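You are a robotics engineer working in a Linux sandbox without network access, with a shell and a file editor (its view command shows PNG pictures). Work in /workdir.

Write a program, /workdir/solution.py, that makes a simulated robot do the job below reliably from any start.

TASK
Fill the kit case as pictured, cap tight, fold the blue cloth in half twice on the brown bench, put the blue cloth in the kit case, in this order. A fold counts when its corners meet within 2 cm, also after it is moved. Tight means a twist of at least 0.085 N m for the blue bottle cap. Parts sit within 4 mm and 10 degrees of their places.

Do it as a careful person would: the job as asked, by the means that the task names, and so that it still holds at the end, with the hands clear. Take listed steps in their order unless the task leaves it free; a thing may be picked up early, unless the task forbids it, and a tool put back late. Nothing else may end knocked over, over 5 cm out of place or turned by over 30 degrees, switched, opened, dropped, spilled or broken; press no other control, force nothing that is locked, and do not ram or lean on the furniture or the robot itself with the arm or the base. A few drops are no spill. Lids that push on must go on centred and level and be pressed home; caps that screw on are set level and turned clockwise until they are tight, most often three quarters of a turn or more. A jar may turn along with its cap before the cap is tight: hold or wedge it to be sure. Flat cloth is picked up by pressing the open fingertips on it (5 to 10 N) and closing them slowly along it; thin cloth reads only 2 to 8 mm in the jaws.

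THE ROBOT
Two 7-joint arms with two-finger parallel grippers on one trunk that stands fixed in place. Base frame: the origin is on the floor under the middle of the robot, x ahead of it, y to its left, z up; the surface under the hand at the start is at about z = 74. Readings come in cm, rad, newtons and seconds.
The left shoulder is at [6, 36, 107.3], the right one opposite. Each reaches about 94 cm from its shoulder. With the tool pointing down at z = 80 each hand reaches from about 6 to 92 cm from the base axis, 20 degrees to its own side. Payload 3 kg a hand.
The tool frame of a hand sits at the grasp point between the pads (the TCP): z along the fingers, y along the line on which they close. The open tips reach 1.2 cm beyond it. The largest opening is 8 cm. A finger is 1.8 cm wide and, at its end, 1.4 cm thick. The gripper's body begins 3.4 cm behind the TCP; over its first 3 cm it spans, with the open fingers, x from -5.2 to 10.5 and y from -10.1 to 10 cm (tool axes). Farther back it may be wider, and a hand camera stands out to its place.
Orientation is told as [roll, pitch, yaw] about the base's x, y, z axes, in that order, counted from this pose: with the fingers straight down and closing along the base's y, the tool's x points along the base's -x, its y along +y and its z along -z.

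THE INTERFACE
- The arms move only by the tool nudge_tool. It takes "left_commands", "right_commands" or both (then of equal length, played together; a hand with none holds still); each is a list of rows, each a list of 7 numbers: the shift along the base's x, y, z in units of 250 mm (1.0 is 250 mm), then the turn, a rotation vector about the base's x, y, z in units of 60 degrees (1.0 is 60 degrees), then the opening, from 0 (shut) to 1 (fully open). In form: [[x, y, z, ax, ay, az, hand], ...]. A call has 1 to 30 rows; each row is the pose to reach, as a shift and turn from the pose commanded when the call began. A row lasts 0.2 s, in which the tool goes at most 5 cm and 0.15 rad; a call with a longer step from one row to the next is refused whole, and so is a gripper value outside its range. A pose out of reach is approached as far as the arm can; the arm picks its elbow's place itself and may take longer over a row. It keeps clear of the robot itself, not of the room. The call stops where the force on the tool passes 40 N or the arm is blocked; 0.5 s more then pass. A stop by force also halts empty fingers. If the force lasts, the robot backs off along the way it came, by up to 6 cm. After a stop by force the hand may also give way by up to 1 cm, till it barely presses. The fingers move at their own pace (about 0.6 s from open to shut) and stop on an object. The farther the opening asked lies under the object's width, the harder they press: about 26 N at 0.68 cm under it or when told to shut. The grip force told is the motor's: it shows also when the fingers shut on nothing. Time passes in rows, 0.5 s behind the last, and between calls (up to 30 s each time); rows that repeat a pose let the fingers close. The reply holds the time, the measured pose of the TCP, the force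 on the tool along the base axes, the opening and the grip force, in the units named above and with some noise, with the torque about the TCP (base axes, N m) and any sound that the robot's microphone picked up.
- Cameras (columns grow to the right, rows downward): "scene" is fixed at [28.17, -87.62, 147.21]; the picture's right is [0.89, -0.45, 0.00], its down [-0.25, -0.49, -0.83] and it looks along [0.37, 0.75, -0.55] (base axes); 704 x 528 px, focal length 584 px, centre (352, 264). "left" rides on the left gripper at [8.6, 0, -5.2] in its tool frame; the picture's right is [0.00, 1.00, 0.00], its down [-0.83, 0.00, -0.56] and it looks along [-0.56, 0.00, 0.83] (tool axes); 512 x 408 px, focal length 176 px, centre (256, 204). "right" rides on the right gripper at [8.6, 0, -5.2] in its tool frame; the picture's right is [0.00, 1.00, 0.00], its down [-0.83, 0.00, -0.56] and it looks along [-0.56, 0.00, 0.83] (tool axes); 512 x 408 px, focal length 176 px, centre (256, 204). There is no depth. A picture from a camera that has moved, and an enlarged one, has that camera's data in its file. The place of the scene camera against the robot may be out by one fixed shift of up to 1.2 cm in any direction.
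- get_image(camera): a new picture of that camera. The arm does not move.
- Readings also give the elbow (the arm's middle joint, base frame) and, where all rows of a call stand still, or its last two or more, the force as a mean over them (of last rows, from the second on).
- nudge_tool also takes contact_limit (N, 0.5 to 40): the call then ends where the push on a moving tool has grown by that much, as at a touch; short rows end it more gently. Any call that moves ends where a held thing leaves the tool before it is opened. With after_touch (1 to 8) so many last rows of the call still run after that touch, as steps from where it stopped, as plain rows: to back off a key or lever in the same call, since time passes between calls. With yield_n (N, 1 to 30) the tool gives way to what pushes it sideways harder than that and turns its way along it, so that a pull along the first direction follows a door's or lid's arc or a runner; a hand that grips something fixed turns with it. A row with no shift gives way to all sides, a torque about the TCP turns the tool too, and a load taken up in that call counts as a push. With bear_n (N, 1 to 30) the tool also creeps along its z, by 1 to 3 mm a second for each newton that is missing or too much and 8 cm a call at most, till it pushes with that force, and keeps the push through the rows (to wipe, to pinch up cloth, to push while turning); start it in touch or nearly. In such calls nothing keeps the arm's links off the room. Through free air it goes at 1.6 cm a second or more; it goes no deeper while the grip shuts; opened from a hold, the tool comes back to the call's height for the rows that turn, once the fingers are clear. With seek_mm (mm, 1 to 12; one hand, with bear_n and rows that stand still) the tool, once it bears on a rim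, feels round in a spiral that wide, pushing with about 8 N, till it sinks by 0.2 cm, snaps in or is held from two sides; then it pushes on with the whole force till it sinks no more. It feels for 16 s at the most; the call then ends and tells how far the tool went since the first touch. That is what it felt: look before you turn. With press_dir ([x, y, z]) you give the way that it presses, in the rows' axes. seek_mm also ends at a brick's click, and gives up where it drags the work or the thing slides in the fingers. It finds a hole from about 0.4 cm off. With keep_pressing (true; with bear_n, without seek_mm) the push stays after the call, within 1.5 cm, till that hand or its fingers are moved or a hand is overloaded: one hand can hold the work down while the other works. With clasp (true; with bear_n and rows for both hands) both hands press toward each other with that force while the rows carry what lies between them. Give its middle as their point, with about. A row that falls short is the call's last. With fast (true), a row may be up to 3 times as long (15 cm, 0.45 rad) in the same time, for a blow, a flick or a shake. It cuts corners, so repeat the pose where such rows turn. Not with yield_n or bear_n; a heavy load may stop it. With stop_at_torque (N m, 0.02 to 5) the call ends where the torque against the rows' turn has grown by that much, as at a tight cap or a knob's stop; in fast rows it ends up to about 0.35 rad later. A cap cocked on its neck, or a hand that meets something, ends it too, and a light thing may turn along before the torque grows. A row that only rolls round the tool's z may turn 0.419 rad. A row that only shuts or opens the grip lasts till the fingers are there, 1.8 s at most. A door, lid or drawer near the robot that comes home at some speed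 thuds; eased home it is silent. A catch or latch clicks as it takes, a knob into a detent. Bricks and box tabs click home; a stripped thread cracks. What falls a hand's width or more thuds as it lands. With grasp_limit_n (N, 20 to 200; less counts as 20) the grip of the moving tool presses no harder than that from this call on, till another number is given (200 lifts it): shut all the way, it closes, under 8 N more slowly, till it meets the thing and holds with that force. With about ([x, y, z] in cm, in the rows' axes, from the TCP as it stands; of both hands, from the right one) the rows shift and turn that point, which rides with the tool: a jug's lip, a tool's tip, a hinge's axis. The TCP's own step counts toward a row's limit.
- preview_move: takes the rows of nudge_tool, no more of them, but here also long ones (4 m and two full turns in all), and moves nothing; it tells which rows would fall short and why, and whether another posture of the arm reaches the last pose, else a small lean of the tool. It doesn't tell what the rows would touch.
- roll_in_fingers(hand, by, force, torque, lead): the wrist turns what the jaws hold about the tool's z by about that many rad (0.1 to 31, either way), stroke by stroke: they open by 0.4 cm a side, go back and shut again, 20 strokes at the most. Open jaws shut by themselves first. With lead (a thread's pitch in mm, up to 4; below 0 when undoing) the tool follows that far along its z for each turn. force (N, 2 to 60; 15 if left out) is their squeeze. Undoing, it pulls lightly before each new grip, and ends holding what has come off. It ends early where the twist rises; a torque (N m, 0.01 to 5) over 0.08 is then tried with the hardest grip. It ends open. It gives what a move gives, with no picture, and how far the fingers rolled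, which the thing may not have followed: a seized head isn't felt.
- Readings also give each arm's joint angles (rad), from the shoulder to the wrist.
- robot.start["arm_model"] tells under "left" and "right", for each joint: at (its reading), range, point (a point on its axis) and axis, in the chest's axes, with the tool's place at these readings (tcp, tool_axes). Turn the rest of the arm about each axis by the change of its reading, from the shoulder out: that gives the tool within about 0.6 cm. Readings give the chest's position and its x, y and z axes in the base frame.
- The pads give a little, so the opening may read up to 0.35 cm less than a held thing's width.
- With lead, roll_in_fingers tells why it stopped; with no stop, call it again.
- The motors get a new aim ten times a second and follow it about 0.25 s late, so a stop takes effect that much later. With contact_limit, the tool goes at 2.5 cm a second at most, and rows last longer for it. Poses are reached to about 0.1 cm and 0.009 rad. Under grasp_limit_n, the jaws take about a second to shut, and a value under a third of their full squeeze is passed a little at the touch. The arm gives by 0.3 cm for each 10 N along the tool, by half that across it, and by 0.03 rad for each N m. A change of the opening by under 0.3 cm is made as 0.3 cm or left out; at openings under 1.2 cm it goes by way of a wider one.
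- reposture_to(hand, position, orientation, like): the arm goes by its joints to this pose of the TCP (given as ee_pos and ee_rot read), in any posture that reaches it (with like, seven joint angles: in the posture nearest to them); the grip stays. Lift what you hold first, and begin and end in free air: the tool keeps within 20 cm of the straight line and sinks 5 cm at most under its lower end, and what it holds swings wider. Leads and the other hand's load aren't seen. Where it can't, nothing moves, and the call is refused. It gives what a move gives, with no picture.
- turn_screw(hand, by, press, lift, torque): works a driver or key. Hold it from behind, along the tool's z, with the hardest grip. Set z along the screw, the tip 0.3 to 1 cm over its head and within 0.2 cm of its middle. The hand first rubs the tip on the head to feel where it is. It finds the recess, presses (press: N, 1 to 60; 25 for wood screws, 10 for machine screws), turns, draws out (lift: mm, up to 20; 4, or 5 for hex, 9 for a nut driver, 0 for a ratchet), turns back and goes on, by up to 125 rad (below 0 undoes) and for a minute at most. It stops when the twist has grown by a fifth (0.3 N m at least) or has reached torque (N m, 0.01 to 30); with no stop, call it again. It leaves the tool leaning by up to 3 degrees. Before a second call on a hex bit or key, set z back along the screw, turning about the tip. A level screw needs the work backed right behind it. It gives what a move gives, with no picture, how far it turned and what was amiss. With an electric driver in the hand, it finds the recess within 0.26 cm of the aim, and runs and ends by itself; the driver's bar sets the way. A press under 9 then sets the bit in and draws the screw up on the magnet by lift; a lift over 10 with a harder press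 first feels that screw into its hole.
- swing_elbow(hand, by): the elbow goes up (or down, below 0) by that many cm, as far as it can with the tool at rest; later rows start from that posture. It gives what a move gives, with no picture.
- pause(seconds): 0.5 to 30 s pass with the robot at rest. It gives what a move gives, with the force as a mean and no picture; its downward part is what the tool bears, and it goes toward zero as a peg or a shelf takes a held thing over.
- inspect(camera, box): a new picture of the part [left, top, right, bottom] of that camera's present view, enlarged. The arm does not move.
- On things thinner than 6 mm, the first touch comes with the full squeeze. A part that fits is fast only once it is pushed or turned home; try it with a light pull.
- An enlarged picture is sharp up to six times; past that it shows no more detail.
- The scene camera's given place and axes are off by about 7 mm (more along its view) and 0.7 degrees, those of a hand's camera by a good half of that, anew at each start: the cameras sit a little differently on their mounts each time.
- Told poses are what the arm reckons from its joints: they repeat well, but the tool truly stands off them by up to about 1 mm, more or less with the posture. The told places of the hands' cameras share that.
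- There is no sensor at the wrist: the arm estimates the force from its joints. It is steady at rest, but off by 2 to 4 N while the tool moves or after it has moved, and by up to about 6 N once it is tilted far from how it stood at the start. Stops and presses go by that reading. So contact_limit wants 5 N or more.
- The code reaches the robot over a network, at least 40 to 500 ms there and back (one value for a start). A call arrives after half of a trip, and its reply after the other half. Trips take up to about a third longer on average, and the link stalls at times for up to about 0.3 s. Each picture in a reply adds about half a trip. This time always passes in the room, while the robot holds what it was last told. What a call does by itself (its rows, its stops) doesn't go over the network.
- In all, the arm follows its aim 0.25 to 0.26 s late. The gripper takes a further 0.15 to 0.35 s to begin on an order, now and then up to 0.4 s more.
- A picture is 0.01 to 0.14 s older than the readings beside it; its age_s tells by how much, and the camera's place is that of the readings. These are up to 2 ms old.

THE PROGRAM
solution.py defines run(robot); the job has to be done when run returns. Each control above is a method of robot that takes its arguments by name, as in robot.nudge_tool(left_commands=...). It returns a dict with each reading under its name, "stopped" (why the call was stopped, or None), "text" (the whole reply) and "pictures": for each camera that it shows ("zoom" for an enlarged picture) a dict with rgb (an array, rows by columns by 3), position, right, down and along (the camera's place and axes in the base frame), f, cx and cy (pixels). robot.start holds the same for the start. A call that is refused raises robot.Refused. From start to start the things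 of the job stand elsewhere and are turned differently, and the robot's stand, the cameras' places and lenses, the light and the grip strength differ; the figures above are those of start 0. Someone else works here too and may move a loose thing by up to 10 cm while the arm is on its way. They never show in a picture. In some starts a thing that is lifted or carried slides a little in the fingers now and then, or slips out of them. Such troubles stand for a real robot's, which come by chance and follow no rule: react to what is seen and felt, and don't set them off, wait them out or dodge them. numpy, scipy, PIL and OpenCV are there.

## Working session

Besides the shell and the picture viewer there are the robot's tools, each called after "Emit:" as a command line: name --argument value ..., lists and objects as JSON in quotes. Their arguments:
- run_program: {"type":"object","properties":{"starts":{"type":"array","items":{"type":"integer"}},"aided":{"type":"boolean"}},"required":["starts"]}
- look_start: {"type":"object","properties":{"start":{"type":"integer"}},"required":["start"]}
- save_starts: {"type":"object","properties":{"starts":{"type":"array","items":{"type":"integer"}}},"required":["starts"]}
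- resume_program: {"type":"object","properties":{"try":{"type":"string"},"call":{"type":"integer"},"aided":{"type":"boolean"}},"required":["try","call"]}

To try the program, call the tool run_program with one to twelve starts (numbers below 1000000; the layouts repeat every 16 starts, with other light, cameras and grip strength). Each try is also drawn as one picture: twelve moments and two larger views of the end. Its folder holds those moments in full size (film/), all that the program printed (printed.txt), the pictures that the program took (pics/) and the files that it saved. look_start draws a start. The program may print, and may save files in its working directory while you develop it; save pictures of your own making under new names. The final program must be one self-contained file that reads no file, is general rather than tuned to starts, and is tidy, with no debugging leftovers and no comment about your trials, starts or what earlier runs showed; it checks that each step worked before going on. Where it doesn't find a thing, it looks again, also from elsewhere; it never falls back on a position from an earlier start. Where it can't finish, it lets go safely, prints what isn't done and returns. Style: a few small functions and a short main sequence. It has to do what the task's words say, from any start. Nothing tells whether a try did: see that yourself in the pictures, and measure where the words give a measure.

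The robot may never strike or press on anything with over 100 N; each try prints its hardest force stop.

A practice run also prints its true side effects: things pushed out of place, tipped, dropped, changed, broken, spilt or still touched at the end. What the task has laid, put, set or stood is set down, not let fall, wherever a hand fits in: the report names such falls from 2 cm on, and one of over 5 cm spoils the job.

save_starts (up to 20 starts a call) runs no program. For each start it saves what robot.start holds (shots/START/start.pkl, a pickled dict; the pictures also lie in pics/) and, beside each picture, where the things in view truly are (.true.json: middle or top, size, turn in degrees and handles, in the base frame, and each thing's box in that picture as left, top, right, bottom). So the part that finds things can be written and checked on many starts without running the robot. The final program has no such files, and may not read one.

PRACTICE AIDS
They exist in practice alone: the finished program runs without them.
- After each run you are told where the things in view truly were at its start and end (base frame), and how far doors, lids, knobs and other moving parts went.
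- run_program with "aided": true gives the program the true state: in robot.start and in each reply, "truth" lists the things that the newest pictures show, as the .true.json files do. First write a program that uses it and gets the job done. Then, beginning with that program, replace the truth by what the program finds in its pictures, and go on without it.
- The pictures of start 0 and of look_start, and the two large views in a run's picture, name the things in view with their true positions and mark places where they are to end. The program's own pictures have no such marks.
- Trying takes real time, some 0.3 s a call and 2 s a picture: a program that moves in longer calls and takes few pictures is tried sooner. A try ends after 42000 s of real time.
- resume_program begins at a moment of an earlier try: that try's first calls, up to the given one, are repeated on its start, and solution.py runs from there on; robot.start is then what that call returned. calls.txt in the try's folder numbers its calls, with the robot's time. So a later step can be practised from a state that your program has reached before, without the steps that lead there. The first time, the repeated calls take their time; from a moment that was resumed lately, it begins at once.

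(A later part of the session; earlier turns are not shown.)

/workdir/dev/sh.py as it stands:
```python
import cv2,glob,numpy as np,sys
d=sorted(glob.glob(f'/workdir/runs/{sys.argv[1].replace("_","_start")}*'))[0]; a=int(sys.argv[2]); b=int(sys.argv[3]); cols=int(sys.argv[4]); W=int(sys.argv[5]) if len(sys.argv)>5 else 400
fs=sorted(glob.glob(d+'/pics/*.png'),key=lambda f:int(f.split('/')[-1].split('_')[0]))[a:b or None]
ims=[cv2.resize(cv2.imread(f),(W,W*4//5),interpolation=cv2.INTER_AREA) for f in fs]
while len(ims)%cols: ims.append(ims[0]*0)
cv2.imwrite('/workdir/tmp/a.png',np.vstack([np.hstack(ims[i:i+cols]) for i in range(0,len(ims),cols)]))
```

```bash
cd /workdir && cat src/e_cloth.py src/z_main.py && cat dev/b.sh dev/v.py dev/dbg.py dev/dbc.py
```

```text
# ---------------------------------------------------------------- the cloth

CLOTH = 30.3  # length of its sides
P = dict(ahead=5.2, skew=-3, side=0.7, wide=0, more=0.3, t2=1.5, d2=0.12, s3=7.5, O3=8, d3=0.2, H3=1, lean3=0, pat=1)


def area(rim):
    return cv2.contourArea(np.float32(rim[:, :2]))


def cloth_rim(bench, hand, target=None, height=0.1):
    """Points along the cloth's outline as this hand sees it now, taken to lie at this height over the bench."""
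    view = bench.rig.look(hand, target, 9)
    mask = cv2.morphologyEx(np.uint8(view.masks["blue"] & (view.warm < -0.25)), cv2.MORPH_OPEN, np.ones((3, 3)))
    contours = cv2.findContours(mask, cv2.RETR_EXTERNAL, cv2.CHAIN_APPROX_NONE)[0]
    rims = [view.point(contour[:, 0] + 0.5, BENCH + height) for contour in contours]
    rims = [rim for rim in rims if area(rim) > 20 and rim[:, 0].mean() > bench.foam.place[0] - 30]
    if not rims:
        raise Slipped("the cloth is not in sight")
    return max(rims, key=area)


def corner(rim, angle):
    """Where the outermost edges meet at the corner that points along way(angle)."""
    depth = rim @ way(angle)
    near = rim[depth > depth.max() - 3]
    return at(sum(way(a) * (near @ way(a)).max() for a in (angle - 45, angle + 45)), BENCH)


def edge(rim, near, inward):
    """Where a finger that comes along this line first meets the cloth."""
    met = rim[abs((rim - near) @ np.cross(Z, inward)) < 1.3]
    if not len(met):
        raise Slipped("the cloth is not where it was")
    return near + inward * ((met - near) @ inward).min()


Patch = namedtuple("Patch", "middle yaw size rim")


def survey_cloth(bench, near, z, height=0.1):
    """Look down on the cloth from the height z; gives the rectangle around it."""
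    bench.rig.park("left")
    bench.rig.travel("right", within_reach("right", at(near + (9 - (z - BENCH) / 4) * X, z)), 0, 8)
    rim = cloth_rim(bench, "right", height=height)
    middle, _, angle = cv2.minAreaRect(np.float32(rim[:, :2]))
    yaw = (angle + 45) % 90 - 45
    return Patch(at(middle, BENCH), yaw, np.array([np.ptp(rim @ way(yaw + a)) for a in (0, 90)]), rim)


def tips(point, height, rotation, opening=0):
    """The waypoint that has the fingertips at this height over the point."""
    return at(point, BENCH + height) - TIP * rotation.apply(Z), rotation, opening


def touch(rig, hand, point, rotation, opening):
    """Set the fingertips down lightly; gives the tool's height."""
    rig.move({hand: [(at(point, BENCH + height), rotation, opening) for height in (7.5, 6.5)]})
    rig.go(hand, at(point, BENCH + 2), contact_limit=10)
    rig.go(hand, at(point, BENCH + 0.7), step=0.1, contact_limit=5)
    if rig.pose(hand)[0][2] > BENCH + 2.2 or gap(rig.pose(hand)[0], point) > 0.7:
        raise Slipped("the fingers cannot get at the cloth")
    return rig.pose(hand)[0][2]


def pinch(rig, hand, outside, inward, rotation, span, depth=0.0):
    """One finger pins the cloth while the other sweeps the edge up against it; gives the pinned point."""
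    pin, opening = outside + span * inward, span
    z = touch(rig, hand, pin - span / 2 * inward, rotation, span) - depth
    for ease in np.arange(0, 0.2, 0.025):
        closing = [(at(pin - w / 2 * inward, z + ease), rotation, w) for w in np.linspace(opening, 0, 2 + int(2 * opening))]
        if not rig.move({hand: closing}, hold=3, contact_limit=14 + 40 * depth):
            break
        opening = rig.width(hand)
    rig.go(hand, at(pin, z + depth + 0.3), rotation, 0)
    return pin


def keep_cloth(rig, hand, layers):
    if rig.width(hand) < 0.06 * layers + 0.02:
        raise Slipped("the cloth is not in the fingers")


def find_flat_cloth(bench):
    """Find the spread cloth, and slide it away from the robot if its near corners are out of the hands' reach."""
    rig, near = bench.rig, bench.foam.place + (-8, 30, 0)
    for shift in (0 * X, 0 * X, 0 * X, 12 * Y, 10 * X, -12 * Y):
        try:
            cloth = survey_cloth(bench, near + shift, 106)
        except Slipped:
            continue
        near = cloth.middle
        if abs(cloth.size - CLOTH).max() > 4:
            continue
        if all(gap(corner(cloth.rim, cloth.yaw + 135 * k), shoulder(hand)) > 27 for hand, k in SIDE.items()):
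            return cloth
        spot, rotation = near + 11 * way(cloth.yaw), facing(cloth.yaw)
        rig.travel("right", at(spot, HOVER), cloth.yaw)
        rig.go("right", at(spot + 8 * X, touch(rig, "right", spot, rotation, 8) - 0.1), step=0.5, contact_limit=20)
    raise Failed("the cloth does not lie spread within reach")


def fold_toward_robot(bench):
    """Lift the cloth by its near corners, lay its lower half down and bring the upper half back over it."""
    rig, cloth = bench.rig, find_flat_cloth(bench)
    u, v, pins = way(cloth.yaw), way(cloth.yaw + 90), {}
    for hand, k in reversed(SIDE.items()):
        near, yaw = corner(cloth.rim, cloth.yaw + 135 * k), cloth.yaw - 90 * k
        rig.travel(hand, at(near + 2 * u - 2.5 * k * v, 85), yaw, 8)
        near = corner(cloth_rim(bench, hand, near), cloth.yaw + 135 * k)
        pins[hand] = pinch(rig, hand, near - 0.5 * u - 2.5 * k * v, u, pitch(u, -0.5) * facing(yaw), 4.5)
        keep_cloth(rig, hand, 1)

    def both(points, opening=0, half=gap(*pins.values()) / 2, **options):
        rig.move({hand: [tips(middle + k * half * way(yaw + 90), height, pitch(way(yaw), lean) * facing(yaw - 90 * k), opening)
                         for middle, height, yaw, lean in points] for hand, k in SIDE.items()}, **options)

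    start, drop = sum(pins.values()) / 2, CLOTH - 3
    foot = at((max(bench.foam.place[0] - 24, 28), bench.foam.place[1] + 30.5), BENCH)
    both([(start, 3, cloth.yaw, 0), (start + 4 * u, 15, cloth.yaw, 0), (start + 4 * u, drop + 1.5, cloth.yaw, 0),
          (foot, drop + 1.5, 0, 0)], step=2.5, hold=3)
    both([(foot + 2 * X, drop, 0, 0), (foot + 11 * X, drop - 4, 0, 0), (foot + 24 * X, drop - 17, 0, 0), (foot + 16 * X, 8, 0, 10)], step=2)
    lower = [corner(cloth_rim(bench, hand, foot + 2 * X + k * CLOTH / 2 * Y), 135 * k) for hand, k in SIDE.items()]
    yaw = bearing(lower[0] - lower[1]) - 90 + P['skew']
    end, u = sum(lower) / 2 + P['ahead'] * way(yaw) + P['side'] * Y, way(yaw)
    half = gap(*pins.values()) / 2 + P['wide']
    both([(end + 3 * u, 5.2, yaw, 30), (end, 3.2, yaw, 30)], 0, half, step=1.5)
    both([(end - 3 * u, 3.2, yaw, 30)], 6, half, rows=2, hold=2)
    both([(end - 3 * u, 14, yaw, 0)], 6, step=2)
    return [corner(cloth_rim(bench, hand, near + 3 * u, 0.3), yaw - P['skew'] + 135 * SIDE[hand]) for hand, near in zip(SIDE, lower)]


def fold_leftward(bench, ends):
    """Take both layers at the right end and turn them over onto the left end."""
    rig, v = bench.rig, unit(ends[0] - ends[1])
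    u = np.cross(v, Z)
    hinge, near, rotation = sum(ends) / 2 + 8 * u, ends[1] + 8 * u, facing(bearing(u))
    rig.park("right")
    rig.travel("left", at(near, 88), bearing(u), 5)
    near = edge(cloth_rim(bench, "left", near, 0.3), near, v)
    radius = gap(pinch(rig, "left", near - 0.4 * v, v, pitch(v, -P['t2']) * rotation, 5, P['d2']), hinge) - 0.5

    def swing(centre, *stages):
        rig.move({"left": [tips(centre - radius * way(angle)[0] * v, 0.45 + radius * way(angle)[1], pitch(v, lean) * rotation)
                           for angle, lean in stages]}, step=1.5)

    swing(hinge, (15, 0), (30, 0), (50, 0), (70, 0), (90, 0))
    swing(hinge + P['more'] * v, (110, 10), (130, 25), (150, 25), (165, 20), (176, 10))
    end = rig.aim["left"][0]
    rig.go("left", end + 2 * v + 0.2 * Z, rotation, 4, rows=4, hold=2)
    rig.move({"left": [tips(end + out * v, height, rotation, 4) for out, height in ((4, 1.2), (4, 4), (0, 11))]}, step=1.2)
    return survey_cloth(bench, hinge + CLOTH / 4 * v, 94, 0.5)


def pat(rig, point, yaw, level):
    rig.move({"right": [tips(point, level + height, facing(yaw), 1.5) for height in (7, 5, 4, 3, 2, 1.3, 0.8, 0.5, 0.35)]}, hold=3)


def stow(bench, bundle):
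    """Take the bundle at its last crease, trail its loose edges over the rim and lay it on the case's floor."""
    rig, u, v = bench.rig, way(bundle.yaw), way(bundle.yaw + 90)
    near = corner(bundle.rim, bundle.yaw + 135) + P['s3'] * u - CLOTH / 2 * v
    rig.travel("right", at(near + 3 * u, 86), bundle.yaw, 8)
    near = edge(cloth_rim(bench, "right", near, 0.8), near, v)
    pin = pinch(rig, "right", near - 0.3 * v, v, facing(bundle.yaw), P['O3'], P['d3'])
    yaw = bench.foam.yaw
    home, rotation, trail = bench.foam.place - 13.35 * way(yaw), facing(yaw), way(yaw + 90)
    end, length = home + spin(Z, yaw - bundle.yaw).apply(pin - bundle.middle), 15.5 - P['O3']
    rig.move({"right": [tips(pin, 3, facing(bundle.yaw)), tips(pin + length / 3 * v, length + 4, facing(bundle.yaw)),
                        tips(end + (length + 8) * trail, length + 4, rotation)]}, step=1.5)
    keep_cloth(rig, "right", 4)
    H = P['H3'] + 0.4; rotation2 = pitch(trail, -P['lean3']) * rotation
    rig.move({"right": [tips(end + (length + 4) * trail, 6, rotation), tips(end + 5 * trail, 5, rotation),
                        tips(end + trail, H + 0.6, rotation2), tips(end, H, rotation2)]}, step=1.2)
    rig.go("right", *tips(end - 3 * trail, H, rotation2, 7), rows=4, hold=2)
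    rig.go("right", *tips(end - 3 * trail, 12, rotation, 7), step=1.5)
    return survey_cloth(bench, home, 94, 0.9)


def run(robot):
    rig = Rig(robot)
    try:
        bench = look_around(rig)
        fill_case(bench)
    except (Failed, robot.Refused) as reason:
        print("Not done:", reason)
cd /workdir/src; cat a_head.py b_see.py c_rig.py d_kit.py e_cloth.py z_main.py ../dev/dbg.py ../dev/dbc.py $(for f in "$@"; do echo ../dev/$f.py; done) > ../solution.py; python3 -m py_compile ../solution.py

F1 = [dict(), dict(skew=-5, wide=0.3)]
ST = [dict(), dict(H3=3.5), dict(H3=3.5, lean3=-25), dict(O3=6.5, H3=2.5), dict(s3=6, H3=2.5), dict(s3=9, H3=2.5)]
def run(robot):
    rig = Rig(robot); bench = look_around(rig)
    v = {**F1[VAR // len(ST) % len(F1)], **ST[VAR % len(ST)]}; P.update(v); print('variant', v)
    try:
        b = fold_leftward(bench, fold_toward_robot(bench))
        pat(rig, corner(b.rim, b.yaw + 135) - 2.8 * way(b.yaw + 135), 0, 0); b = survey_cloth(bench, b.middle, 94, 0.5); S2('  pat', b)
        b = stow(bench, b)
        pat(rig, b.middle - 3 * Y, 0, 0.5); b = survey_cloth(bench, b.middle, 94, 0.9); S2('  pat', b)
    except Failed as e: print('FAILED', e)


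import os, builtins, functools
_log = open('log.txt', 'w'); TRUTH = {}; RIG = []
import re; VAR = int((re.findall(r'start(\d+)', os.getcwd()) or [0])[-1])//16
np.set_printoptions(precision=2, suppress=True, linewidth=200)
def print(*a): builtins.print('%.0f' % RIG[0].state['clock'] if RIG else '', *a, file=_log, flush=True)
def _note(r):
    for t in r.get('truth') or []:
        if 'centre' in t and t['name'] != 'brush block': TRUTH[t['name'].split()[-1]] = t
class Spy:
    def __init__(s, robot): s.r = robot; s.start = robot.start; s.Refused = robot.Refused; s.n = 0; _note(robot.start)
    def __getattr__(s, name):
        def call(**kw):
            r = getattr(s.r, name)(**kw); _note(r); s.n += 1
            st = r.get('stopped') or ''
            if st and 'as much as was asked' not in st and 'torque grew' not in st: print('STOP #%d' % s.n, st[:130])
            for l in r['text'].split('\n'):
                if l.startswith('heard') or 'out of reach' in l or 'seek_mm' in kw and ('felt' in l or 'sank' in l or 'seek' in l): print('  #%d' % s.n, l[:170])
            return r
        return call
_init = Rig.__init__
def _i(s, robot): _init(s, Spy(robot)); RIG.append(s)
Rig.__init__ = _i
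def wrap(owner, name, after=None, before=None):
    f = getattr(owner, name) if owner else globals()[name]
    def g(*a, **k):
        if before: before(*a)
        r = f(*a, **k)
        if after: after(r, *a)
        return r
    setattr(owner, name, g) if owner else globals().__setitem__(name, g)
def terr(n, p): return (p[:2]-TRUTH[n]['centre'][:2]) if n in TRUTH else p[:2]
def tstate(n): return '%s %s tilt %s yaw %s' % (n, TRUTH[n]['centre'], TRUTH[n]['tilt'], TRUTH[n]['yaw']) if n in TRUTH else n
HELD = {}
def inhand(rig, hand, foot):
    if not TRUTH: return ''
    n = HELD[hand]; p, R = rig.pose(hand); rig.look(hand, p-Z, 6); t = TRUTH[n]
    return '%s tilt %s' % (R.inv().apply(t['centre']-p)+THINGS[n].height/2*Z-foot, t['tilt'])
wrap(Rig, 'calibrate', lambda r, s, h, *a: r or print('CAL FAILED', h))
wrap(Bench, 'search', lambda r, s, n: np.abs(terr(n, r)).max() > 1 and print('search #%d' % s.rig.robot.n, n, terr(n, r)))
wrap(Bench, 'locate', lambda r, s, h, n: (HELD.__setitem__(h, n), print('locate #%d' % s.rig.robot.n, h, n, *(('NONE', tstate(n)) if r is None else (terr(n, r[0].place), r[1], 'LYING %.0f' % r[0].yaw if r[0].lying else '')))))
wrap(None, 'carry', lambda r, b, h, n, foot, *a: h == 'right' and TRUTH and print('  inhand', inhand(b.rig, h, foot)))
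LOW = []
wrap(None, 'lower', lambda r, *a: LOW.append(r))
wrap(None, 'seat', lambda r, b, n, foot, place, depth: print('  seat', np.array(LOW), b.rig.pose('right')[0]-place-(foot[2]-depth)*Z), lambda *a: LOW.clear())
wrap(None, 'tight', lambda r, rig: r or print('  tight', r, rig.pose('right')[0]))
wrap(None, 'let_go', lambda r, rig, h, n: TRUTH and (rig.look(h, at(rig.aim[h][0], 78)), TRUTH[n]['tilt'] > 3 and print('  left', tstate(n))))
wrap(None, 'set_aside', None, lambda b, n, *a: print('  aside', np.array(LOW), tstate('bottle'), b.packed))

def OC(): return np.array(TRUTH['cloth']['own_corners'])
def S2(tag, r=None):
    if 'cloth' not in TRUTH: return print(tag, r and r.size.round(1))
    t = TRUTH['cloth']; c = OC()[[3, 0, 1, 2]]; d = c[1:]-c[0]
    print(tag, 'x', *['%4.1f' % v for v in d[:, 0]], ' y', *['%4.1f' % v for v in d[:, 1]], ' z', *['%3.1f' % v for v in d[:, 2]], 'top %.1f' % (t['top_z']-74), r and r.size.round(1), 'SP %.1f' % cdist(c, c).max())
wrap(None, 'pinch', lambda r, rig, h, *a: print('  shut #%d' % rig.robot.n, h, rig.width(h)))
wrap(None, 'fold_toward_robot', lambda r, b: TRUTH and print('f1err', (OC()[0]-OC()[3]).round(1), (OC()[1]-OC()[2]).round(1)))
wrap(None, 'fold_leftward', lambda r, *a: S2('fold2', r))
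wrap(None, 'stow', lambda r, *a: S2('case ', r))
```

```bash
cd /workdir && cat src/b_see.py
```

```text
# ---------------------------------------------------------------- seeing

RAYS = np.array([way(a)[:2] for a in range(0, 360, 15)]).T


class View:
    """One picture with its camera; colours are taken relative to the gripper's grey."""

    def __init__(self, picture, grey, mount):
        self.f, self.centre = picture["f"], np.array([picture["cx"], picture["cy"]])
        self.told = np.array(picture["position"]), np.array([picture[k] for k in ("right", "down", "along")])
        self.remount(mount)
        rgb = (cv2.GaussianBlur(np.float32(picture["rgb"]), (0, 0), 0.9) + 2) / (grey + 2)
        red, green, blue = np.moveaxis(np.log(rgb), 2, 0)
        self.warm, self.purple = red - blue, red + blue - 2 * green
        self.brown = (self.warm > 0.3) & (abs(self.purple) < 0.13)
        self.light = rgb[..., 1] / (np.median(rgb[self.brown, 1]) if self.brown.mean() > 0.05 else 0.55)
        self.masks = self.classify()

    def remount(self, mount):
        """Apply a correction (shift, then turn in degrees) given in the camera's own axes."""
        self.eye = self.told[0] + mount[:3] @ self.told[1]
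        self.axes = Rotation.from_rotvec(np.radians(mount[3:])).as_matrix() @ self.told[1]

    def pixel(self, points):
        local = (points - self.eye) @ self.axes.T
        return self.centre + self.f * local[..., :2] / np.maximum(local[..., 2:], 1e-3)

    def point(self, pixels, z):
        ray = (pixels - self.centre) / self.f @ self.axes[:2] + self.axes[2]
        return self.eye + ray * (z - self.eye[2]) / np.minimum(ray[..., 2:], -1e-3)

    def sample(self, layer, points):
        """The layer's values at these points; nan outside the picture."""
        u, v = np.moveaxis(np.floor(self.pixel(points)).astype(int), -1, 0)
        inside = (u >= 0) & (v >= 0) & (u < layer.shape[1]) & (v < layer.shape[0])
        return np.where(inside, layer[v * inside, u * inside], np.nan)

    def classify(self):
        warm, purple, light = self.warm, self.purple, self.light
        return {"white": (warm > -0.2) & (warm < 0.27) & (light > 0.9) & (purple < 0.07),
                "black": (warm > -0.3) & (warm < 0.22) & (light < 1.15),
                "slate": (warm > -0.25) & (warm + 0.2 * light < 0.21),
                "navy": (warm < -0.05) & (purple > 0.04) & (light < 1.1),
                "blue": (warm < -0.15) & (purple > -0.3),
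                "orange": (warm > 0.64) & (purple < 0.15),
                "red": (warm > 0.05) & ((purple > 0.22) | (purple > 0.07) & (light > 1.3))}

    def outlines(self, colour):
        """The convex outline of each patch of this colour, as evenly spaced pixels."""
        size = 3 + 2 * int(0.1 * self.f / (self.eye[2] - BENCH))
        disc = cv2.getStructuringElement(cv2.MORPH_ELLIPSE, (size, size))
        mask = np.uint8(self.masks[colour])
        mask = cv2.morphologyEx(mask, cv2.MORPH_CLOSE if colour == "red" else cv2.MORPH_OPEN, disc)
        for contour in cv2.findContours(mask, cv2.RETR_LIST, cv2.CHAIN_APPROX_SIMPLE)[0]:
            if cv2.contourArea(contour, oriented=True) < -15:
                hull = cv2.convexHull(contour)[:, 0] + 0.5
                run = np.cumsum(np.linalg.norm(hull - np.roll(hull, 1, 0), axis=1))
                even = np.linspace(0, run[-1], 80, endpoint=False)
                yield np.stack([np.interp(even, run, c, period=run[-1]) for c in hull.T], 1)

    def grain(self, points):
        """The size of a pixel at these points, in cm."""
        return (points.mean(0) - self.eye) @ self.axes[2] / self.f

    def excess(self, outline, points):
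        """How far the outline reaches beyond the points' silhouette, in each direction."""
        return ((outline @ RAYS).max(0) - (self.pixel(points) @ RAYS).max(0)) * self.grain(points)

    def misfit(self, outline, points):
        """How far each point of the outline lies outside the points' silhouette."""
        pixels = self.pixel(points)
        hull = pixels[cv2.convexHull(np.float32(pixels), returnPoints=False)[:, 0]]
        normals = (np.roll(hull, -1, 0) - hull) @ [[0, -1], [1, 0]]
        normals /= np.linalg.norm(normals, axis=1, keepdims=True) + 1e-12
        return (outline @ normals.T - (hull * normals).sum(1)).max(1) * self.grain(points)


# place: the middle of the foot, on the surface; yaw: for a lying part, the way from its foot to its top.
Sighting = namedtuple("Sighting", "error place yaw lying view outline")


def posed(points, place, yaw, lying=False):
    if lying:
        points = spin(Y, 90).apply(points) + points[:, 0].max() * Z
    return spin(Z, yaw).apply(points) + place


def fit(view, name, outline, level=BENCH, heading=None):
    """The pose that best explains the outline: upright, or lying along the heading."""
    shape, lying, yaw = THINGS[name].shape, heading is not None, heading or 0
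    middle = posed(shape, level * Z, yaw, lying).mean(0)
    flat = view.point(outline, middle[2])
    start = at((flat.min(0) + flat.max(0)) / 2 - middle, level)
    if abs(view.excess(outline, posed(shape, start, yaw, lying)).mean()) > 0.15 * THINGS[name].width + 0.2:
        return None
    best = least_squares(lambda p: np.r_[view.misfit(outline, posed(shape, at(p, level), yaw + p[2], lying)),
                                         p[2] * (1 if lying else 0.01)], at(start, 0), loss="soft_l1", f_scale=0.05)
    return Sighting(np.percentile(abs(best.fun), 70), at(best.x, level), yaw + best.x[2], lying, view, outline)


def fit_lying(view, name, outline, level):
    shape, ways = THINGS[name].shape, np.array([way(a) for a in range(0, 360, 2)])
    head = view.point(outline.mean(0), level + shape[:, 0].max())
    votes = np.mean([np.mean([view.sample(view.masks[colour], head + (z - shape[:, 2].mean()) * ways) == 1 for z in heights], 0)
                     for colour, heights in TAILS[name]], 0)
    return fit(view, name, outline, level, bearing(ways[votes > 0.7].sum(0))) if votes.max() > 0.7 else None


def plausible(name, seen):
    """Does the outline fit, has it bench or cloth around it, and is a blue label there only on the bottle?"""
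    view, thing = seen.view, THINGS[name]
    distance = np.linalg.norm(seen.place - view.eye)
    if seen.error > 0.06 + 0.004 * distance + 0.04 * thing.shape[:, 1].max() or distance > 65:
        return False
    if name == "foam" or seen.lying:
        return True
    label = view.sample(view.masks["blue"], seen.place + lathe((2, 1.6), (3, 1.6))) == 1
    spokes = seen.outline - seen.outline.mean(0)
    ring = view.point(seen.outline + spokes * (0.1 + 2.5 / np.linalg.norm(spokes, axis=1, keepdims=True)), BENCH)
    ground = view.sample(view.brown | view.masks["blue"] & (view.light > 0.95), ring) == 1
    return ground.mean() > 0.45 and label.mean() > 0.1 if name == "bottle" else ground.mean() > 0.75


def sightings(view, name, level=BENCH):
    """For each patch that may be the thing, its likeliest pose."""
    for outline in view.outlines(THINGS[name].colour):
        fits = [fit(view, name, outline, level), name in TAILS and fit_lying(view, name, outline, level)]
        fits = [seen for seen in fits if seen and plausible(name, seen)]
        if fits:
            yield min(fits, key=lambda seen: seen.error + 0.04 * seen.lying)


def spot(view, name, near=None, level=BENCH):
    """The best sighting of the thing in this view, or None."""
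    return min(sightings(view, name, level), default=None,
               key=lambda seen: seen.error + (0 if near is None else 0.02 * gap(seen.place, near)))


def solve_mount(name, seen):
    """The camera correction that makes several sightings of one thing agree, and what misfit is left."""
    def residuals(p):
        mount, place, yaw, stretch, blur = p[:6], at(p[6:8], BENCH), p[8], p[9:11], p[11]
        points = posed(THINGS[name].shape * (1 + at(stretch, 0)), place, yaw)
        for s in seen:
            s.view.remount(mount)
        misfits = [s.view.misfit(s.outline, points) + blur * s.view.grain(points) for s in seen]
        return np.r_[np.concatenate(misfits), 0.08 * mount, yaw / 100, 2 * stretch]
    start = np.r_[np.zeros(6), seen[0].place[:2], seen[0].yaw, np.zeros(3)]
    best = least_squares(residuals, start, loss="soft_l1", f_scale=0.03)
    return best.x[:6], np.percentile(abs(best.fun), 85)
```

```bash
cd /workdir && cat src/d_kit.py; cat dev/h0.py dev/h1.py
```

```text
# ---------------------------------------------------------------- finding the parts

PARTS = ("bottle", "cap", "pot", "lid", "brush")
HOLES = {"bottle": 6.45, "pot": -0.5, "brush": -6.95}  # along the foam strip, from its middle
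REACH = 76.0                                           # from the shoulder, with the fingers down
FEELERS = ((0, 0), (0.13, 0), (-0.13, 0), (0, 0.12), (0, -0.12), (0.27, 0), (-0.27, 0), (0.14, 0.13), (-0.14, 0.13),
           (0.14, -0.13), (-0.14, -0.13), (0.42, 0), (-0.42, 0), (0, 0.26), (0, -0.26), (0.58, 0), (-0.58, 0))


def box_gap(points, centre, yaw, back, front, half):
    """Signed distances from a rectangle that stands at centre and is turned by yaw."""
    along, across = (points - centre) @ way(yaw), (points - centre) @ way(yaw + 90)
    out = np.array([np.maximum(-back - along, along - front), abs(across) - half])
    return np.linalg.norm(np.maximum(out, 0), axis=0) + np.minimum(out.max(0), 0)


class Bench:
    """What has been seen on the bench."""

    def __init__(self, rig):
        self.rig = rig
        self.foam = None                 # latest sighting of the case's foam strip
        self.loose = dict.fromkeys(PARTS)  # places of the parts that are not yet in the case
        self.packed = {}                 # places of those that are
        self.stand = None                # place of the brush's block
        self.blocked = []                # (place, yaw) with which the hand met something
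        self.tall = np.empty((0, 3))     # points covered by the leaflet and other big pale things
        self.bare = np.empty((0, 3))     # points with bare bench all around

    def find_case(self):
        for x, y in ((46, -32), (62, -32), (32, -32), (46, -12), (46, -50), (54, -25)):
            self.rig.travel("right", at((x, y), 104), 0, 8)
            self.foam = spot(self.rig.look("right"), "foam")
            if self.foam:
                return
        raise Failed("the kit case is not in sight")

    def measure_case(self):
        """Look at the foam strip from straight above."""
        for _ in range(4):
            before = self.foam
            self.rig.travel("right", at(before.place + 8 * way(before.yaw), 91), before.yaw)
            self.foam = spot(self.rig.look("right"), "foam", before.place)
            if not self.foam:
                self.find_case()
            elif gap(self.foam.place, before.place) < 1:
                return
        raise Failed("the holes in the case cannot be made out")

    def hole(self, name):
        return self.foam.place + HOLES[name] * way(self.foam.yaw + 90) + THINGS["foam"].height * Z

    def survey(self, hand, x, y):
        """Look down from a point given relative to the foam strip, and note what is there."""
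        self.rig.travel(hand, within_reach(hand, at(self.foam.place + (x, y, 0), 104)), 0, 8)
        view, found = self.rig.look(hand), {}
        for name in self.loose:
            taken = [*found.values(), *self.packed.values()]
            fresh = [s for s in sightings(view, name) if all(gap(s.place, p) > 2.5 for p in taken)]
            if fresh:
                found[name] = min(fresh, key=lambda s: s.error).place
        self.loose.update(found)
        if hand == "left":
            grid = np.stack(np.meshgrid(np.arange(15, 100.0), np.arange(-10, 70.0), BENCH, indexing="ij"), -1)[:, :, 0]
            pale = np.uint8(view.sample(abs(view.warm) < 0.25, grid) == 1)
            brown = np.uint8(view.sample(view.brown, grid) == 1)
            self.tall = np.r_[self.tall, grid[cv2.morphologyEx(pale, cv2.MORPH_OPEN, np.ones((9, 9))) > 0]]
            self.bare = np.r_[self.bare, grid[cv2.erode(brown, np.ones((7, 7)), borderValue=0) > 0]]
        return found

    def search(self, name):
        for hand, x, y in (("left", -12, 58), ("left", 6, 58), ("left", -19, 42), ("left", -5, 36), ("left", -3, 72),
                           ("left", 14, 48), ("right", -14, 28), ("right", -12, 0), ("right", 2, 14), ("right", 2, -12)):
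            self.rig.park("left" if hand == "right" else "right")
            if name in self.survey(hand, x, y):
                return self.loose[name]
        raise Failed(f"the {name} is not in sight")

    def obstacles(self, name):
        """(points, radius, height) of everything but the named part."""
        things = [(p, THINGS[k].width / 2, THINGS[k].height + 0.5) for k, p in {**self.loose, **self.packed}.items()
                  if k != name and p is not None]
        case = posed(np.array([(x, y, 0.0) for x in np.linspace(-22, 1.5, 9) for y in np.linspace(-9, 9, 7)]),
                     self.foam.place, self.foam.yaw)
        return things + [(self.stand, 3.2, 2.5), (case, 2.3, RIM - BENCH), (self.tall, 0, 30)]

    def room(self, name, place, yaw):
        """The least gap between a hand that holds the part here and the things around."""
        thing, gaps = THINGS[name], [2.5]
        for points, radius, height in self.obstacles(name):
            boxes = [(1.2, 1.2, thing.width / 2 + 3.4)] * (height > thing.grip - 1.5)
            boxes += [(3.5, 3.5, 10.1), (10.5, 0, 3)] * (height > thing.grip + 3)
            gaps += [np.min(box_gap(points, place, yaw, *box), initial=9) - radius for box in boxes]
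        return min(gaps)

    def best_yaw(self, hand, name, place, choices=range(-120, 106, 15)):
        liked = 0 if hand == "left" else 60
        return max(choices, key=lambda yaw: self.room(name, place, yaw) - abs(yaw - liked) / 200
                   - 3 * sum(gap(p, place) < 2 and abs(y - yaw) < 20 for p, y in self.blocked))

    def free_place(self, name, hands, margin, reach=REACH):
        """A bare spot that these hands reach, if possible with this margin to things and to the bench's edge."""
        spots = np.unique(self.bare, axis=0)
        if not len(spots):
            raise Failed(f"there is no room to set the {name} down")
        free = [cdist(spots, np.atleast_2d(points)).min(1, initial=99) - radius for points, radius, _ in self.obstacles(name)]
        merit = np.min(free, 0).clip(max=margin) + 0.2 * (spots[:, 0] - spots[:, 0].min()).clip(max=9)
        for hand in hands:
            away = np.linalg.norm((spots - shoulder(hand))[:, :2], axis=1)
            merit -= 5 * (away - reach + 1).clip(0) + (REACH + 29 - reach - away).clip(0) + away / 100
        return spots[merit.argmax()]

    def clear_height(self, name, place):
        """How high the carried part's foot has to be here, for the part and the hand to pass."""
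        thing, heights = THINGS[name], [1.0]
        for points, radius, height in self.obstacles(name)[:-1]:
            away = cdist([place[:2]], np.atleast_2d(points)[:, :2]).min() - radius
            if away < 13:
                heights.append(height + 1 - (0 if away < thing.width / 2 + 4 else thing.grip + 3.2))
        return BENCH + max(heights)

    def locate(self, hand, name):
        """Hover over the part and measure it; gives the sighting and the yaw to take it with, or None."""
        place, level, yaw = self.loose[name], BENCH, self.best_yaw(hand, name, self.loose[name])
        middle, swings = place + 0.6 * THINGS[name].height * Z, [0, -70, 70]
        for _ in range(6):
            if name == "brush" and gap(place, self.stand) < 2:
                level = BENCH + 0.5
            self.rig.travel(hand, within_reach(hand, at(middle + 3 * way(yaw), HOVER)), np.clip(yaw + swings[0], -150, 105), 8)
            view = self.rig.look(hand, middle, 12 if swings[0] else 8)
            seen = spot(view, name, place, level)
            if not seen:
                swings.pop(0)
                if swings:
                    continue
                break
            self.loose[name], moved, place = seen.place, gap(seen.place, place), seen.place
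            middle = place + 0.6 * THINGS[name].height * (way(seen.yaw) if seen.lying else Z)
            yaw = (seen.yaw + 90) % 180 - 90 if seen.lying else self.best_yaw(hand, name, place)
            if moved < 1.5:
                on_cloth = np.mean(view.sample(view.masks["blue"], place + lathe((0, 3))) == 1) > 0.4
                return seen._replace(place=place + 0.15 * on_cloth * Z), yaw
        self.loose[name] = None
        return None


# ---------------------------------------------------------------- handling the parts

def holds(rig, hand, name):
    return abs(rig.width(hand) - THINGS[name].width) < 0.45


def keep(rig, hand, name):
    if not holds(rig, hand, name) or "left the tool" in (rig.state["stopped"] or ""):
        raise Slipped(f"the {name} is not in the fingers")


def lower(rig, hand, z):
    """Go straight down to z or till something is touched; gives the height reached."""
    rig.go(hand, at(rig.aim[hand][0], z), step=0.25, contact_limit=6)
    return rig.pose(hand)[0][2]


def grasp(bench, hand, name, seen, yaw):
    """Shut the fingers on the part; gives its foot relative to the tool, in tool axes."""
    rig, thing = bench.rig, THINGS[name]
    goal = seen.place + (thing.grip * way(seen.yaw) + max(thing.width / 2, 1.35) * Z if seen.lying else thing.grip * Z)
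    rig.travel(hand, at(goal, HOVER - 2), yaw, thing.width + 2)
    if rig.go(hand, goal + 0.2 * Z, contact_limit=8):
        bench.blocked.append((seen.place, yaw))
        raise Slipped(f"the hand cannot get at the {name}")
    rig.settle(hand, goal, facing(yaw))
    rig.go(hand, opening=0)
    keep(rig, hand, name)
    position, rotation = rig.pose(hand)
    return rotation.inv().apply(seen.place - position) * (1, 0, 1)


def carry(bench, hand, name, foot, place, yaw):
    """Carry the held part, no higher than the things on the way ask for, till its foot is just over the place."""
    rig, goal = bench.rig, place - facing(yaw).apply(foot) + 0.6 * Z
    start, count = rig.aim[hand][0], 2 + int(gap(goal, rig.aim[hand][0]) / 2 + abs(yaw - rig.yaw(hand)) / 60)
    points, yaws = np.linspace(start, goal, count), np.linspace(rig.yaw(hand), yaw, count)
    heights = np.array([bench.clear_height(name, p) + foot[2] for p in points])
    heights[-1] = max(heights[-1], goal[2] + 0.5)
    points[:, 2] = [(heights - 1.5 * abs(np.arange(count) - k)).max() for k in range(count)]
    lift = [(p, None, 0) for p in (start + 0.4 * Z, points[0])]
    rig.move({hand: lift + [(p, facing(y), 0) for p, y in zip(points, yaws)]}, step=2.6)
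    keep(rig, hand, name)
    if not rig.go(hand, goal, contact_limit=8):
        rig.settle(hand, goal, facing(yaw))
    keep(rig, hand, name)


def let_go(rig, hand, name):
    """Open gently, back out along the fingers and rise."""
    width = THINGS[name].width
    rig.move({hand: [(None, None, width + more) for more in (-0.2, 0.3, 0.8, 1.5, 2)]})
    rig.sync(hand)
    clear = rig.aim[hand][0] - 5 * rig.aim[hand][1].apply(Z)
    rig.move({hand: [(clear, None, None), (at(clear, HOVER), None, None)]}, step=2)


def pass_over(bench, name, seen, yaw):
    """The left hand stands the part where the right hand reaches it."""
    rig, place = bench.rig, bench.free_place(name, SIDE, 8)
    foot = grasp(bench, "left", name, seen, yaw)
    carry(bench, "left", name, foot, place, bench.best_yaw("left", name, place))
    lower(rig, "left", BENCH + foot[2] - 0.5)
    keep(rig, "left", name)
    let_go(rig, "left", name)
    bench.loose[name] = place


def stand_up(bench, hand, name, seen, yaw):
    """Lay a fallen part in a clear spot, grip it aslant and swing it upright."""
    rig, thing = bench.rig, THINGS[name]
    place = bench.free_place(name, [hand], 14, reach=64)
    heading = bearing(place - shoulder(hand)) - 90
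    backward = way(yaw) @ way(seen.yaw) < 0
    below = grasp(bench, hand, name, seen, yaw) * Z
    carry(bench, hand, name, below, place, heading + 180 * backward)
    lower(rig, hand, BENCH + below[2] - 0.1)
    rig.go(hand, opening=thing.width + 0.8, rows=3)
    along, grip = way(heading), place + max(thing.width / 2, 1.6) * Z
    if backward:
        rig.travel(hand, grip + 5 * Z, heading + 180, thing.width + 3)
        rig.travel(hand, grip + 5 * Z, heading)
    slant, upright = pitch(along, 45) * facing(heading), pitch(along, -45) * facing(heading)
    rig.move({hand: [(grip + 0.2 * Z, None, None), (grip + 0.2 * Z, slant, None)]}, step=1)
    rig.settle(hand, grip, slant)
    rig.go(hand, opening=0)
    rig.move({hand: [(grip + 1.5 * Z, slant, 0), (grip + thing.grip * Z, facing(heading), 0),
                     (grip + thing.grip * Z, upright, 0)]}, step=1.5)
    keep(rig, hand, name)
    lower(rig, hand, BENCH + thing.grip - 1.5)
    let_go(rig, hand, name)
    bench.loose[name] = place


def fetch(bench, name):
    """Get the part upright into the right hand; gives its foot in tool axes."""
    fallen = False
    for _ in range(8):
        place = bench.search(name) if bench.loose[name] is None else bench.loose[name]
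        reach = REACH + 4 * (gap(place, shoulder("left")) < 31)
        use_left = gap(place, shoulder("right")) > reach or fallen and 31 < gap(place, shoulder("left")) < REACH - 6
        hand, other = ("left", "right") if use_left else ("right", "left")
        bench.rig.park(other)
        seen, yaw = bench.locate(hand, name) or (None, None)
        if seen is None:
            continue
        if seen.lying and (use_left or fallen):
            stand_up(bench, hand, name, seen, yaw)
        elif use_left:
            pass_over(bench, name, seen, yaw)
        elif not seen.lying and gap(seen.place, shoulder(hand)) < reach + 1:
            return grasp(bench, hand, name, seen, yaw)
        fallen = seen.lying and not (use_left or fallen)
    raise Failed(f"the {name} could not be picked up")


def unload(rig):
    """Draw back from a press till the hand barely touches."""
    rig.go("right", rig.aim["right"][0] + 0.033 * max(rig.state["right_contact_force"][2], 0) * Z)
    rig.sync("right")


def seat(bench, name, foot, place, depth):
    """Set the held part into or onto what is at place, feeling around till it sinks by about depth."""
    rig, yaw, touches = bench.rig, bench.foam.yaw + 90, []
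    carry(bench, "right", name, foot, place, yaw)
    middle = place - facing(yaw).apply(foot)
    for along, across in FEELERS:
        point = middle + along * way(yaw) + across * way(yaw + 90)
        if touches:
            rig.go("right", rig.aim["right"][0] + 0.5 * Z)
            rig.settle("right", at(point, max(touches)[0] + 0.3), facing(yaw))
        touches.append((lower(rig, "right", middle[2] - depth - 0.5), *point[:2]))
        keep(rig, "right", name)
        if min(touches)[0] < max(middle[2], max(touches)[0]) - 0.6 * depth:
            break
    else:
        set_aside(bench, name, foot)
    if min(touches) != touches[-1]:
        rig.go("right", rig.aim["right"][0] + 0.5 * Z)
        rig.settle("right", at(min(touches)[1:], max(touches)[0] + 0.3), facing(yaw))
        lower(rig, "right", min(touches)[0] - 0.4)


def set_aside(bench, name, foot):
    """Stand a part that will not go home on the bench, to be taken afresh."""
    place = bench.free_place(name, SIDE, 8)
    carry(bench, "right", name, foot, place + Z, bench.best_yaw("right", name, place))
    lower(bench.rig, "right", BENCH + foot[2] - 0.5)
    let_go(bench.rig, "right", name)
    raise Slipped(f"the {name} does not go home")


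def insert(bench, name, foot):
    """Stand the bottle, the pot or the brush in its hole."""
    rig, hole = bench.rig, bench.hole(name)
    seat(bench, name, foot, hole, hole[2] - FLOOR)
    position, rotation = rig.pose("right")
    let_go(rig, "right", name)
    bench.measure_case()
    if gap(hole, bench.hole(name)) > 1.5:
        raise Slipped(f"the {name} is not in its hole")
    bench.packed[name] = at((position + rotation.apply(foot) + bench.hole(name)) / 2, FLOOR)


def tight(rig):
    """Does the pressed cap resist a short turn with well over the twist asked for?"""
    return "torque" in rig.go("right", None, spin(Z, -6) * rig.aim["right"][1], rows=3, bear_n=22, stop_at_torque=0.13)


def screw_on(bench, name, foot):
    """Turn the cap home in strokes, pressing down so that the bottle does not turn along."""
    rig = bench.rig
    seat(bench, name, foot, bench.packed["bottle"] + THINGS["bottle"].height * Z, 0.9)
    start = at(rig.pose("right")[0], FLOOR + THINGS["bottle"].height + 0.4)
    for stroke in range(7):
        if stroke:
            rig.move({"right": [(None, facing(yaw), 4) for yaw in (-15, 90)]}, turn=0.145)
            rig.settle("right", start - min(0.15 * stroke, 0.4) * Z, facing(90))
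            rig.go("right", opening=0)
        rig.move({"right": [(None, facing(yaw), 0) for yaw in (90, 90, 90, 90, -15, -120)]}, turn=0.145, bear_n=20)
        keep(rig, "right", name)
        done = stroke >= 2 and tight(rig) and tight(rig)
        unload(rig)
        if done:
            return let_go(rig, "right", name)
        rig.go("right", opening=4)
    raise Failed("the cap is not tight")


def press_on(bench, name, foot):
    """Press the lid onto the pot till it clicks."""
    rig = bench.rig
    rig.sounds = ""
    seat(bench, name, foot, bench.packed["pot"] + THINGS["pot"].height * Z, 0.55)
    for force in (28, 30, None):
        if "snap" in rig.sounds or "click" in rig.sounds:
            return let_go(rig, "right", name)
        if force:
            rig.go("right", rows=12, bear_n=force)
            unload(rig)
    set_aside(bench, name, foot)


def pack(bench, name, finish):
    """Fetch a part and put it home; after a slip, find it again and start over."""
    for _ in range(6):
        try:
            finish(bench, name, fetch(bench, name))
            del bench.loose[name]
            return
        except Slipped as trouble:
            print(f"Trying again: {trouble}.")
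            bench.rig.withdraw()
            bench.loose[name] = None
    raise Failed(f"the {name} is not in its place")


def look_around(rig):
    """Find the case and the parts, and true up both hand cameras on them."""
    bench = Bench(rig)
    rig.park("left")
    for _ in range(3):
        bench.find_case()
        if rig.calibrate("right", "foam", bench.foam.place, ((-90, 4, 100), (-90, 0, 89), (0, 8, 90), (90, 0, 89), (90, 4, 100))):
            break
    bench.measure_case()
    rig.park("right")
    for _ in range(3):
        bench.survey("left", 6, 58)
        if rig.calibrate("left", "pot", bench.search("pot"), ((-45, -3, 97), (-90, 1, 91), (0, -6, 91), (90, 1, 91), (0, 6, 91))):
            break
    bench.stand = bench.search("brush")
    for name in PARTS:
        if bench.loose[name] is None:
            bench.search(name)
    return bench


def fill_case(bench):
    for name, finish in zip(PARTS, (insert, screw_on, insert, press_on, insert)):
        pack(bench, name, finish)

def _resume_init(s, robot):
    s.robot = Spy(robot); s.state = robot.start if 'left_ee_pos' in robot.start else s.robot.pause(seconds=0.5)
    s.aim = {hand: (*s.pose(hand), 8.0) for hand in SIDE}; s.sounds = ""
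    s.mount = {hand: np.zeros(6) for hand in SIDE}; RIG.append(s)
    s.grey = {hand: np.median(s.robot.get_image(camera=hand)["pictures"][hand]["rgb"][-20:-4, 150:360], (0, 1)) for hand in SIDE}
Rig.__init__ = _resume_init
def feel(rig, h, d):
    p, R = rig.pose(h); s = rig.state
    return 'w %.2f z %.2f tilt %.1f F %.1f Fd %.1f M %.2f' % (rig.width(h), p[2], np.degrees(R.apply(Z) @ d), s[h+'_contact_force'][2], s[h+'_contact_force'] @ d, s[h+'_moment'] @ np.cross(Z, d))
def jaws(rig, h, half=5): rig.look(h, rig.pose(h)[0] + 0.3 * rig.pose(h)[1].apply(Z), half)

def scene(rig, point, half=18):
    c = rig.robot.start['pictures'].get('scene') or rig.robot.start['pictures'].setdefault('scene', rig.robot.get_image(camera='scene')['pictures']['scene'])
    d = np.asarray(point)-c['position']; z = d@c['along']
    u, v, w = c['cx']+c['f']*(d@c['right'])/z, c['cy']+c['f']*(d@c['down'])/z, max(59, c['f']*half/z)
    return rig.robot.inspect(camera='scene', box=[int(max(0,u-w)), int(max(0,v-.75*w)), int(min(704,u+w)), int(min(528,v+.75*w))])
def run(robot):
    robot.start.setdefault('pictures', {})
    rig = Rig(robot); h = 'left'; rig.aim[h] = (*rig.aim[h][:2], 0); c = OC(); print(c)
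    pin, R = rig.pose(h); yaw = rig.yaw(h); v, u = way(yaw + 90), way(yaw); R = facing(yaw)
    radius = 10.1; hinge = at(pin, 74) + 10.6 * v
    for angle, lean in ((15, 0), (30, 0), (50, 0), (70, 0), (90, 0), (110, 10), (130, 25), (150, 25), (165, 20), (176, 10)):
        rig.move({h: [tips(hinge - radius * way(angle)[0] * v, 0.45 + radius * way(angle)[1], pitch(v, lean) * R)]}, step=1.5)
        if angle in (90, 130, 150, 165, 176): rig.look(h, rig.aim[h][0] - 3 * u - 3 * Z, 10); S2(angle)
    end = rig.aim["left"][0]
    rig.go("left", end + 2 * v + 0.2 * Z, R, 4, rows=4, hold=2); rig.look(h, rig.aim[h][0] - 3 * u - 3 * Z, 10)
    rig.move({"left": [tips(end + out * v, height, R, 4) for out, height in ((4, 1.2), (4, 4), (0, 11))]}, step=1.2); rig.look(h); S2('end')
```

Emit:
resume_program --try "048_start126" --call 67 --aided true

```text
start 126: the program ran to its end; ended at 177 s after 21 calls; force stops 0; side effects: none; picture: runs/049_start126/film.png
truly, at the start (base frame, cm): silver dip bottle middle [62.7, 29.0, 77.6], turned -15.0 degrees; red polish pot middle [58.5, 36.8, 76.1], turned 177.0 degrees; round brush middle [51.0, 27.1, 79.2], turned 98.0 degrees; blue bottle cap middle [31.4, 29.9, 74.8], turned -59.0 degrees; white pot lid middle [40.1, 24.7, 74.5], turned -43.0 degrees; blue cloth middle [43.3, 0.8, 74.0], its own corners [[28.4, 17.2, 74.1], [27.0, -13.0, 74.1], [57.3, -15.0, 74.1], [58.7, 15.3, 74.1]], 100% lying open; brown bench top [54.0, -2.0, 74.0], turned -90.0 degrees; kit case top [36.0, -32.0, 74.4], turned -90.0 degrees; brush block middle [51.0, 27.1, 75.2], turned -82.0 degrees; care kit leaflet middle [70.1, -4.0, 87.3], turned -90.0 degrees; kit case middle [39.0, -32.0, 75.5], turned -90.0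 degrees
truly, at the end (base frame, cm): silver dip bottle middle [62.7, 29.0, 77.6], turned -15.0 degrees; red polish pot middle [58.5, 36.8, 76.1], turned 177.0 degrees; round brush middle [51.0, 27.1, 79.2], turned 98.0 degrees; blue bottle cap middle [31.4, 29.9, 74.8], turned -59.0 degrees; white pot lid middle [40.1, 24.7, 74.5], turned -43.0 degrees; blue cloth middle [36.9, 5.8, 74.5], its own corners [[29.5, 13.7, 74.1], [35.9, 10.2, 74.2], [31.4, 10.7, 78.6], [30.4, 13.4, 74.1]], 26% lying open; brown bench top [54.0, -2.0, 74.0], turned -90.0 degrees; kit case top [36.0, -32.0, 74.4], turned -90.0 degrees; brush block middle [51.0, 27.1, 75.2], turned -82.0 degrees; care kit leaflet middle [70.1, -4.0, 87.3], turned -90.0 degrees; kit case middle [39.0, -32.0, 75.5], turned -90.0 degrees
```

```bash
cd /workdir && python3 dev/sh.py 049_126 -7 0 4; cat runs/049_start126/log.txt
```

```text
151 [[ 29.6  13.6  74.1]
 [ 32.2 -15.4  74.8]
 [ 31.8 -15.9  74.1]
 [ 30.4  13.4  74.1]]
160 90 x -0.8  4.4  2.5  y  0.2 -9.7 -19.3  z 0.0 10.1 10.0 top 12.4 None SP 22.2
163 130 x -0.8  4.9  0.9  y  0.2 -3.9 -11.3  z 0.0 5.3 8.9 top 11.0 None SP 14.6
166 150 x -0.8  5.3  1.1  y  0.1 -2.9 -9.4  z 0.0 1.7 6.1 top 8.3 None SP 11.4
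168 165 x -1.0  5.4  0.6  y  0.2 -3.2 -7.7  z 0.0 0.1 2.7 top 6.0 None SP 8.5
170 176 x -1.0  5.4  0.4  y  0.3 -3.1 -7.0  z 0.0 0.1 1.7 top 4.7 None SP 7.6
176 end x -0.9  5.5  1.0  y  0.3 -3.2 -2.7  z 0.0 0.1 4.5 top 4.6 None SP 7.3
```

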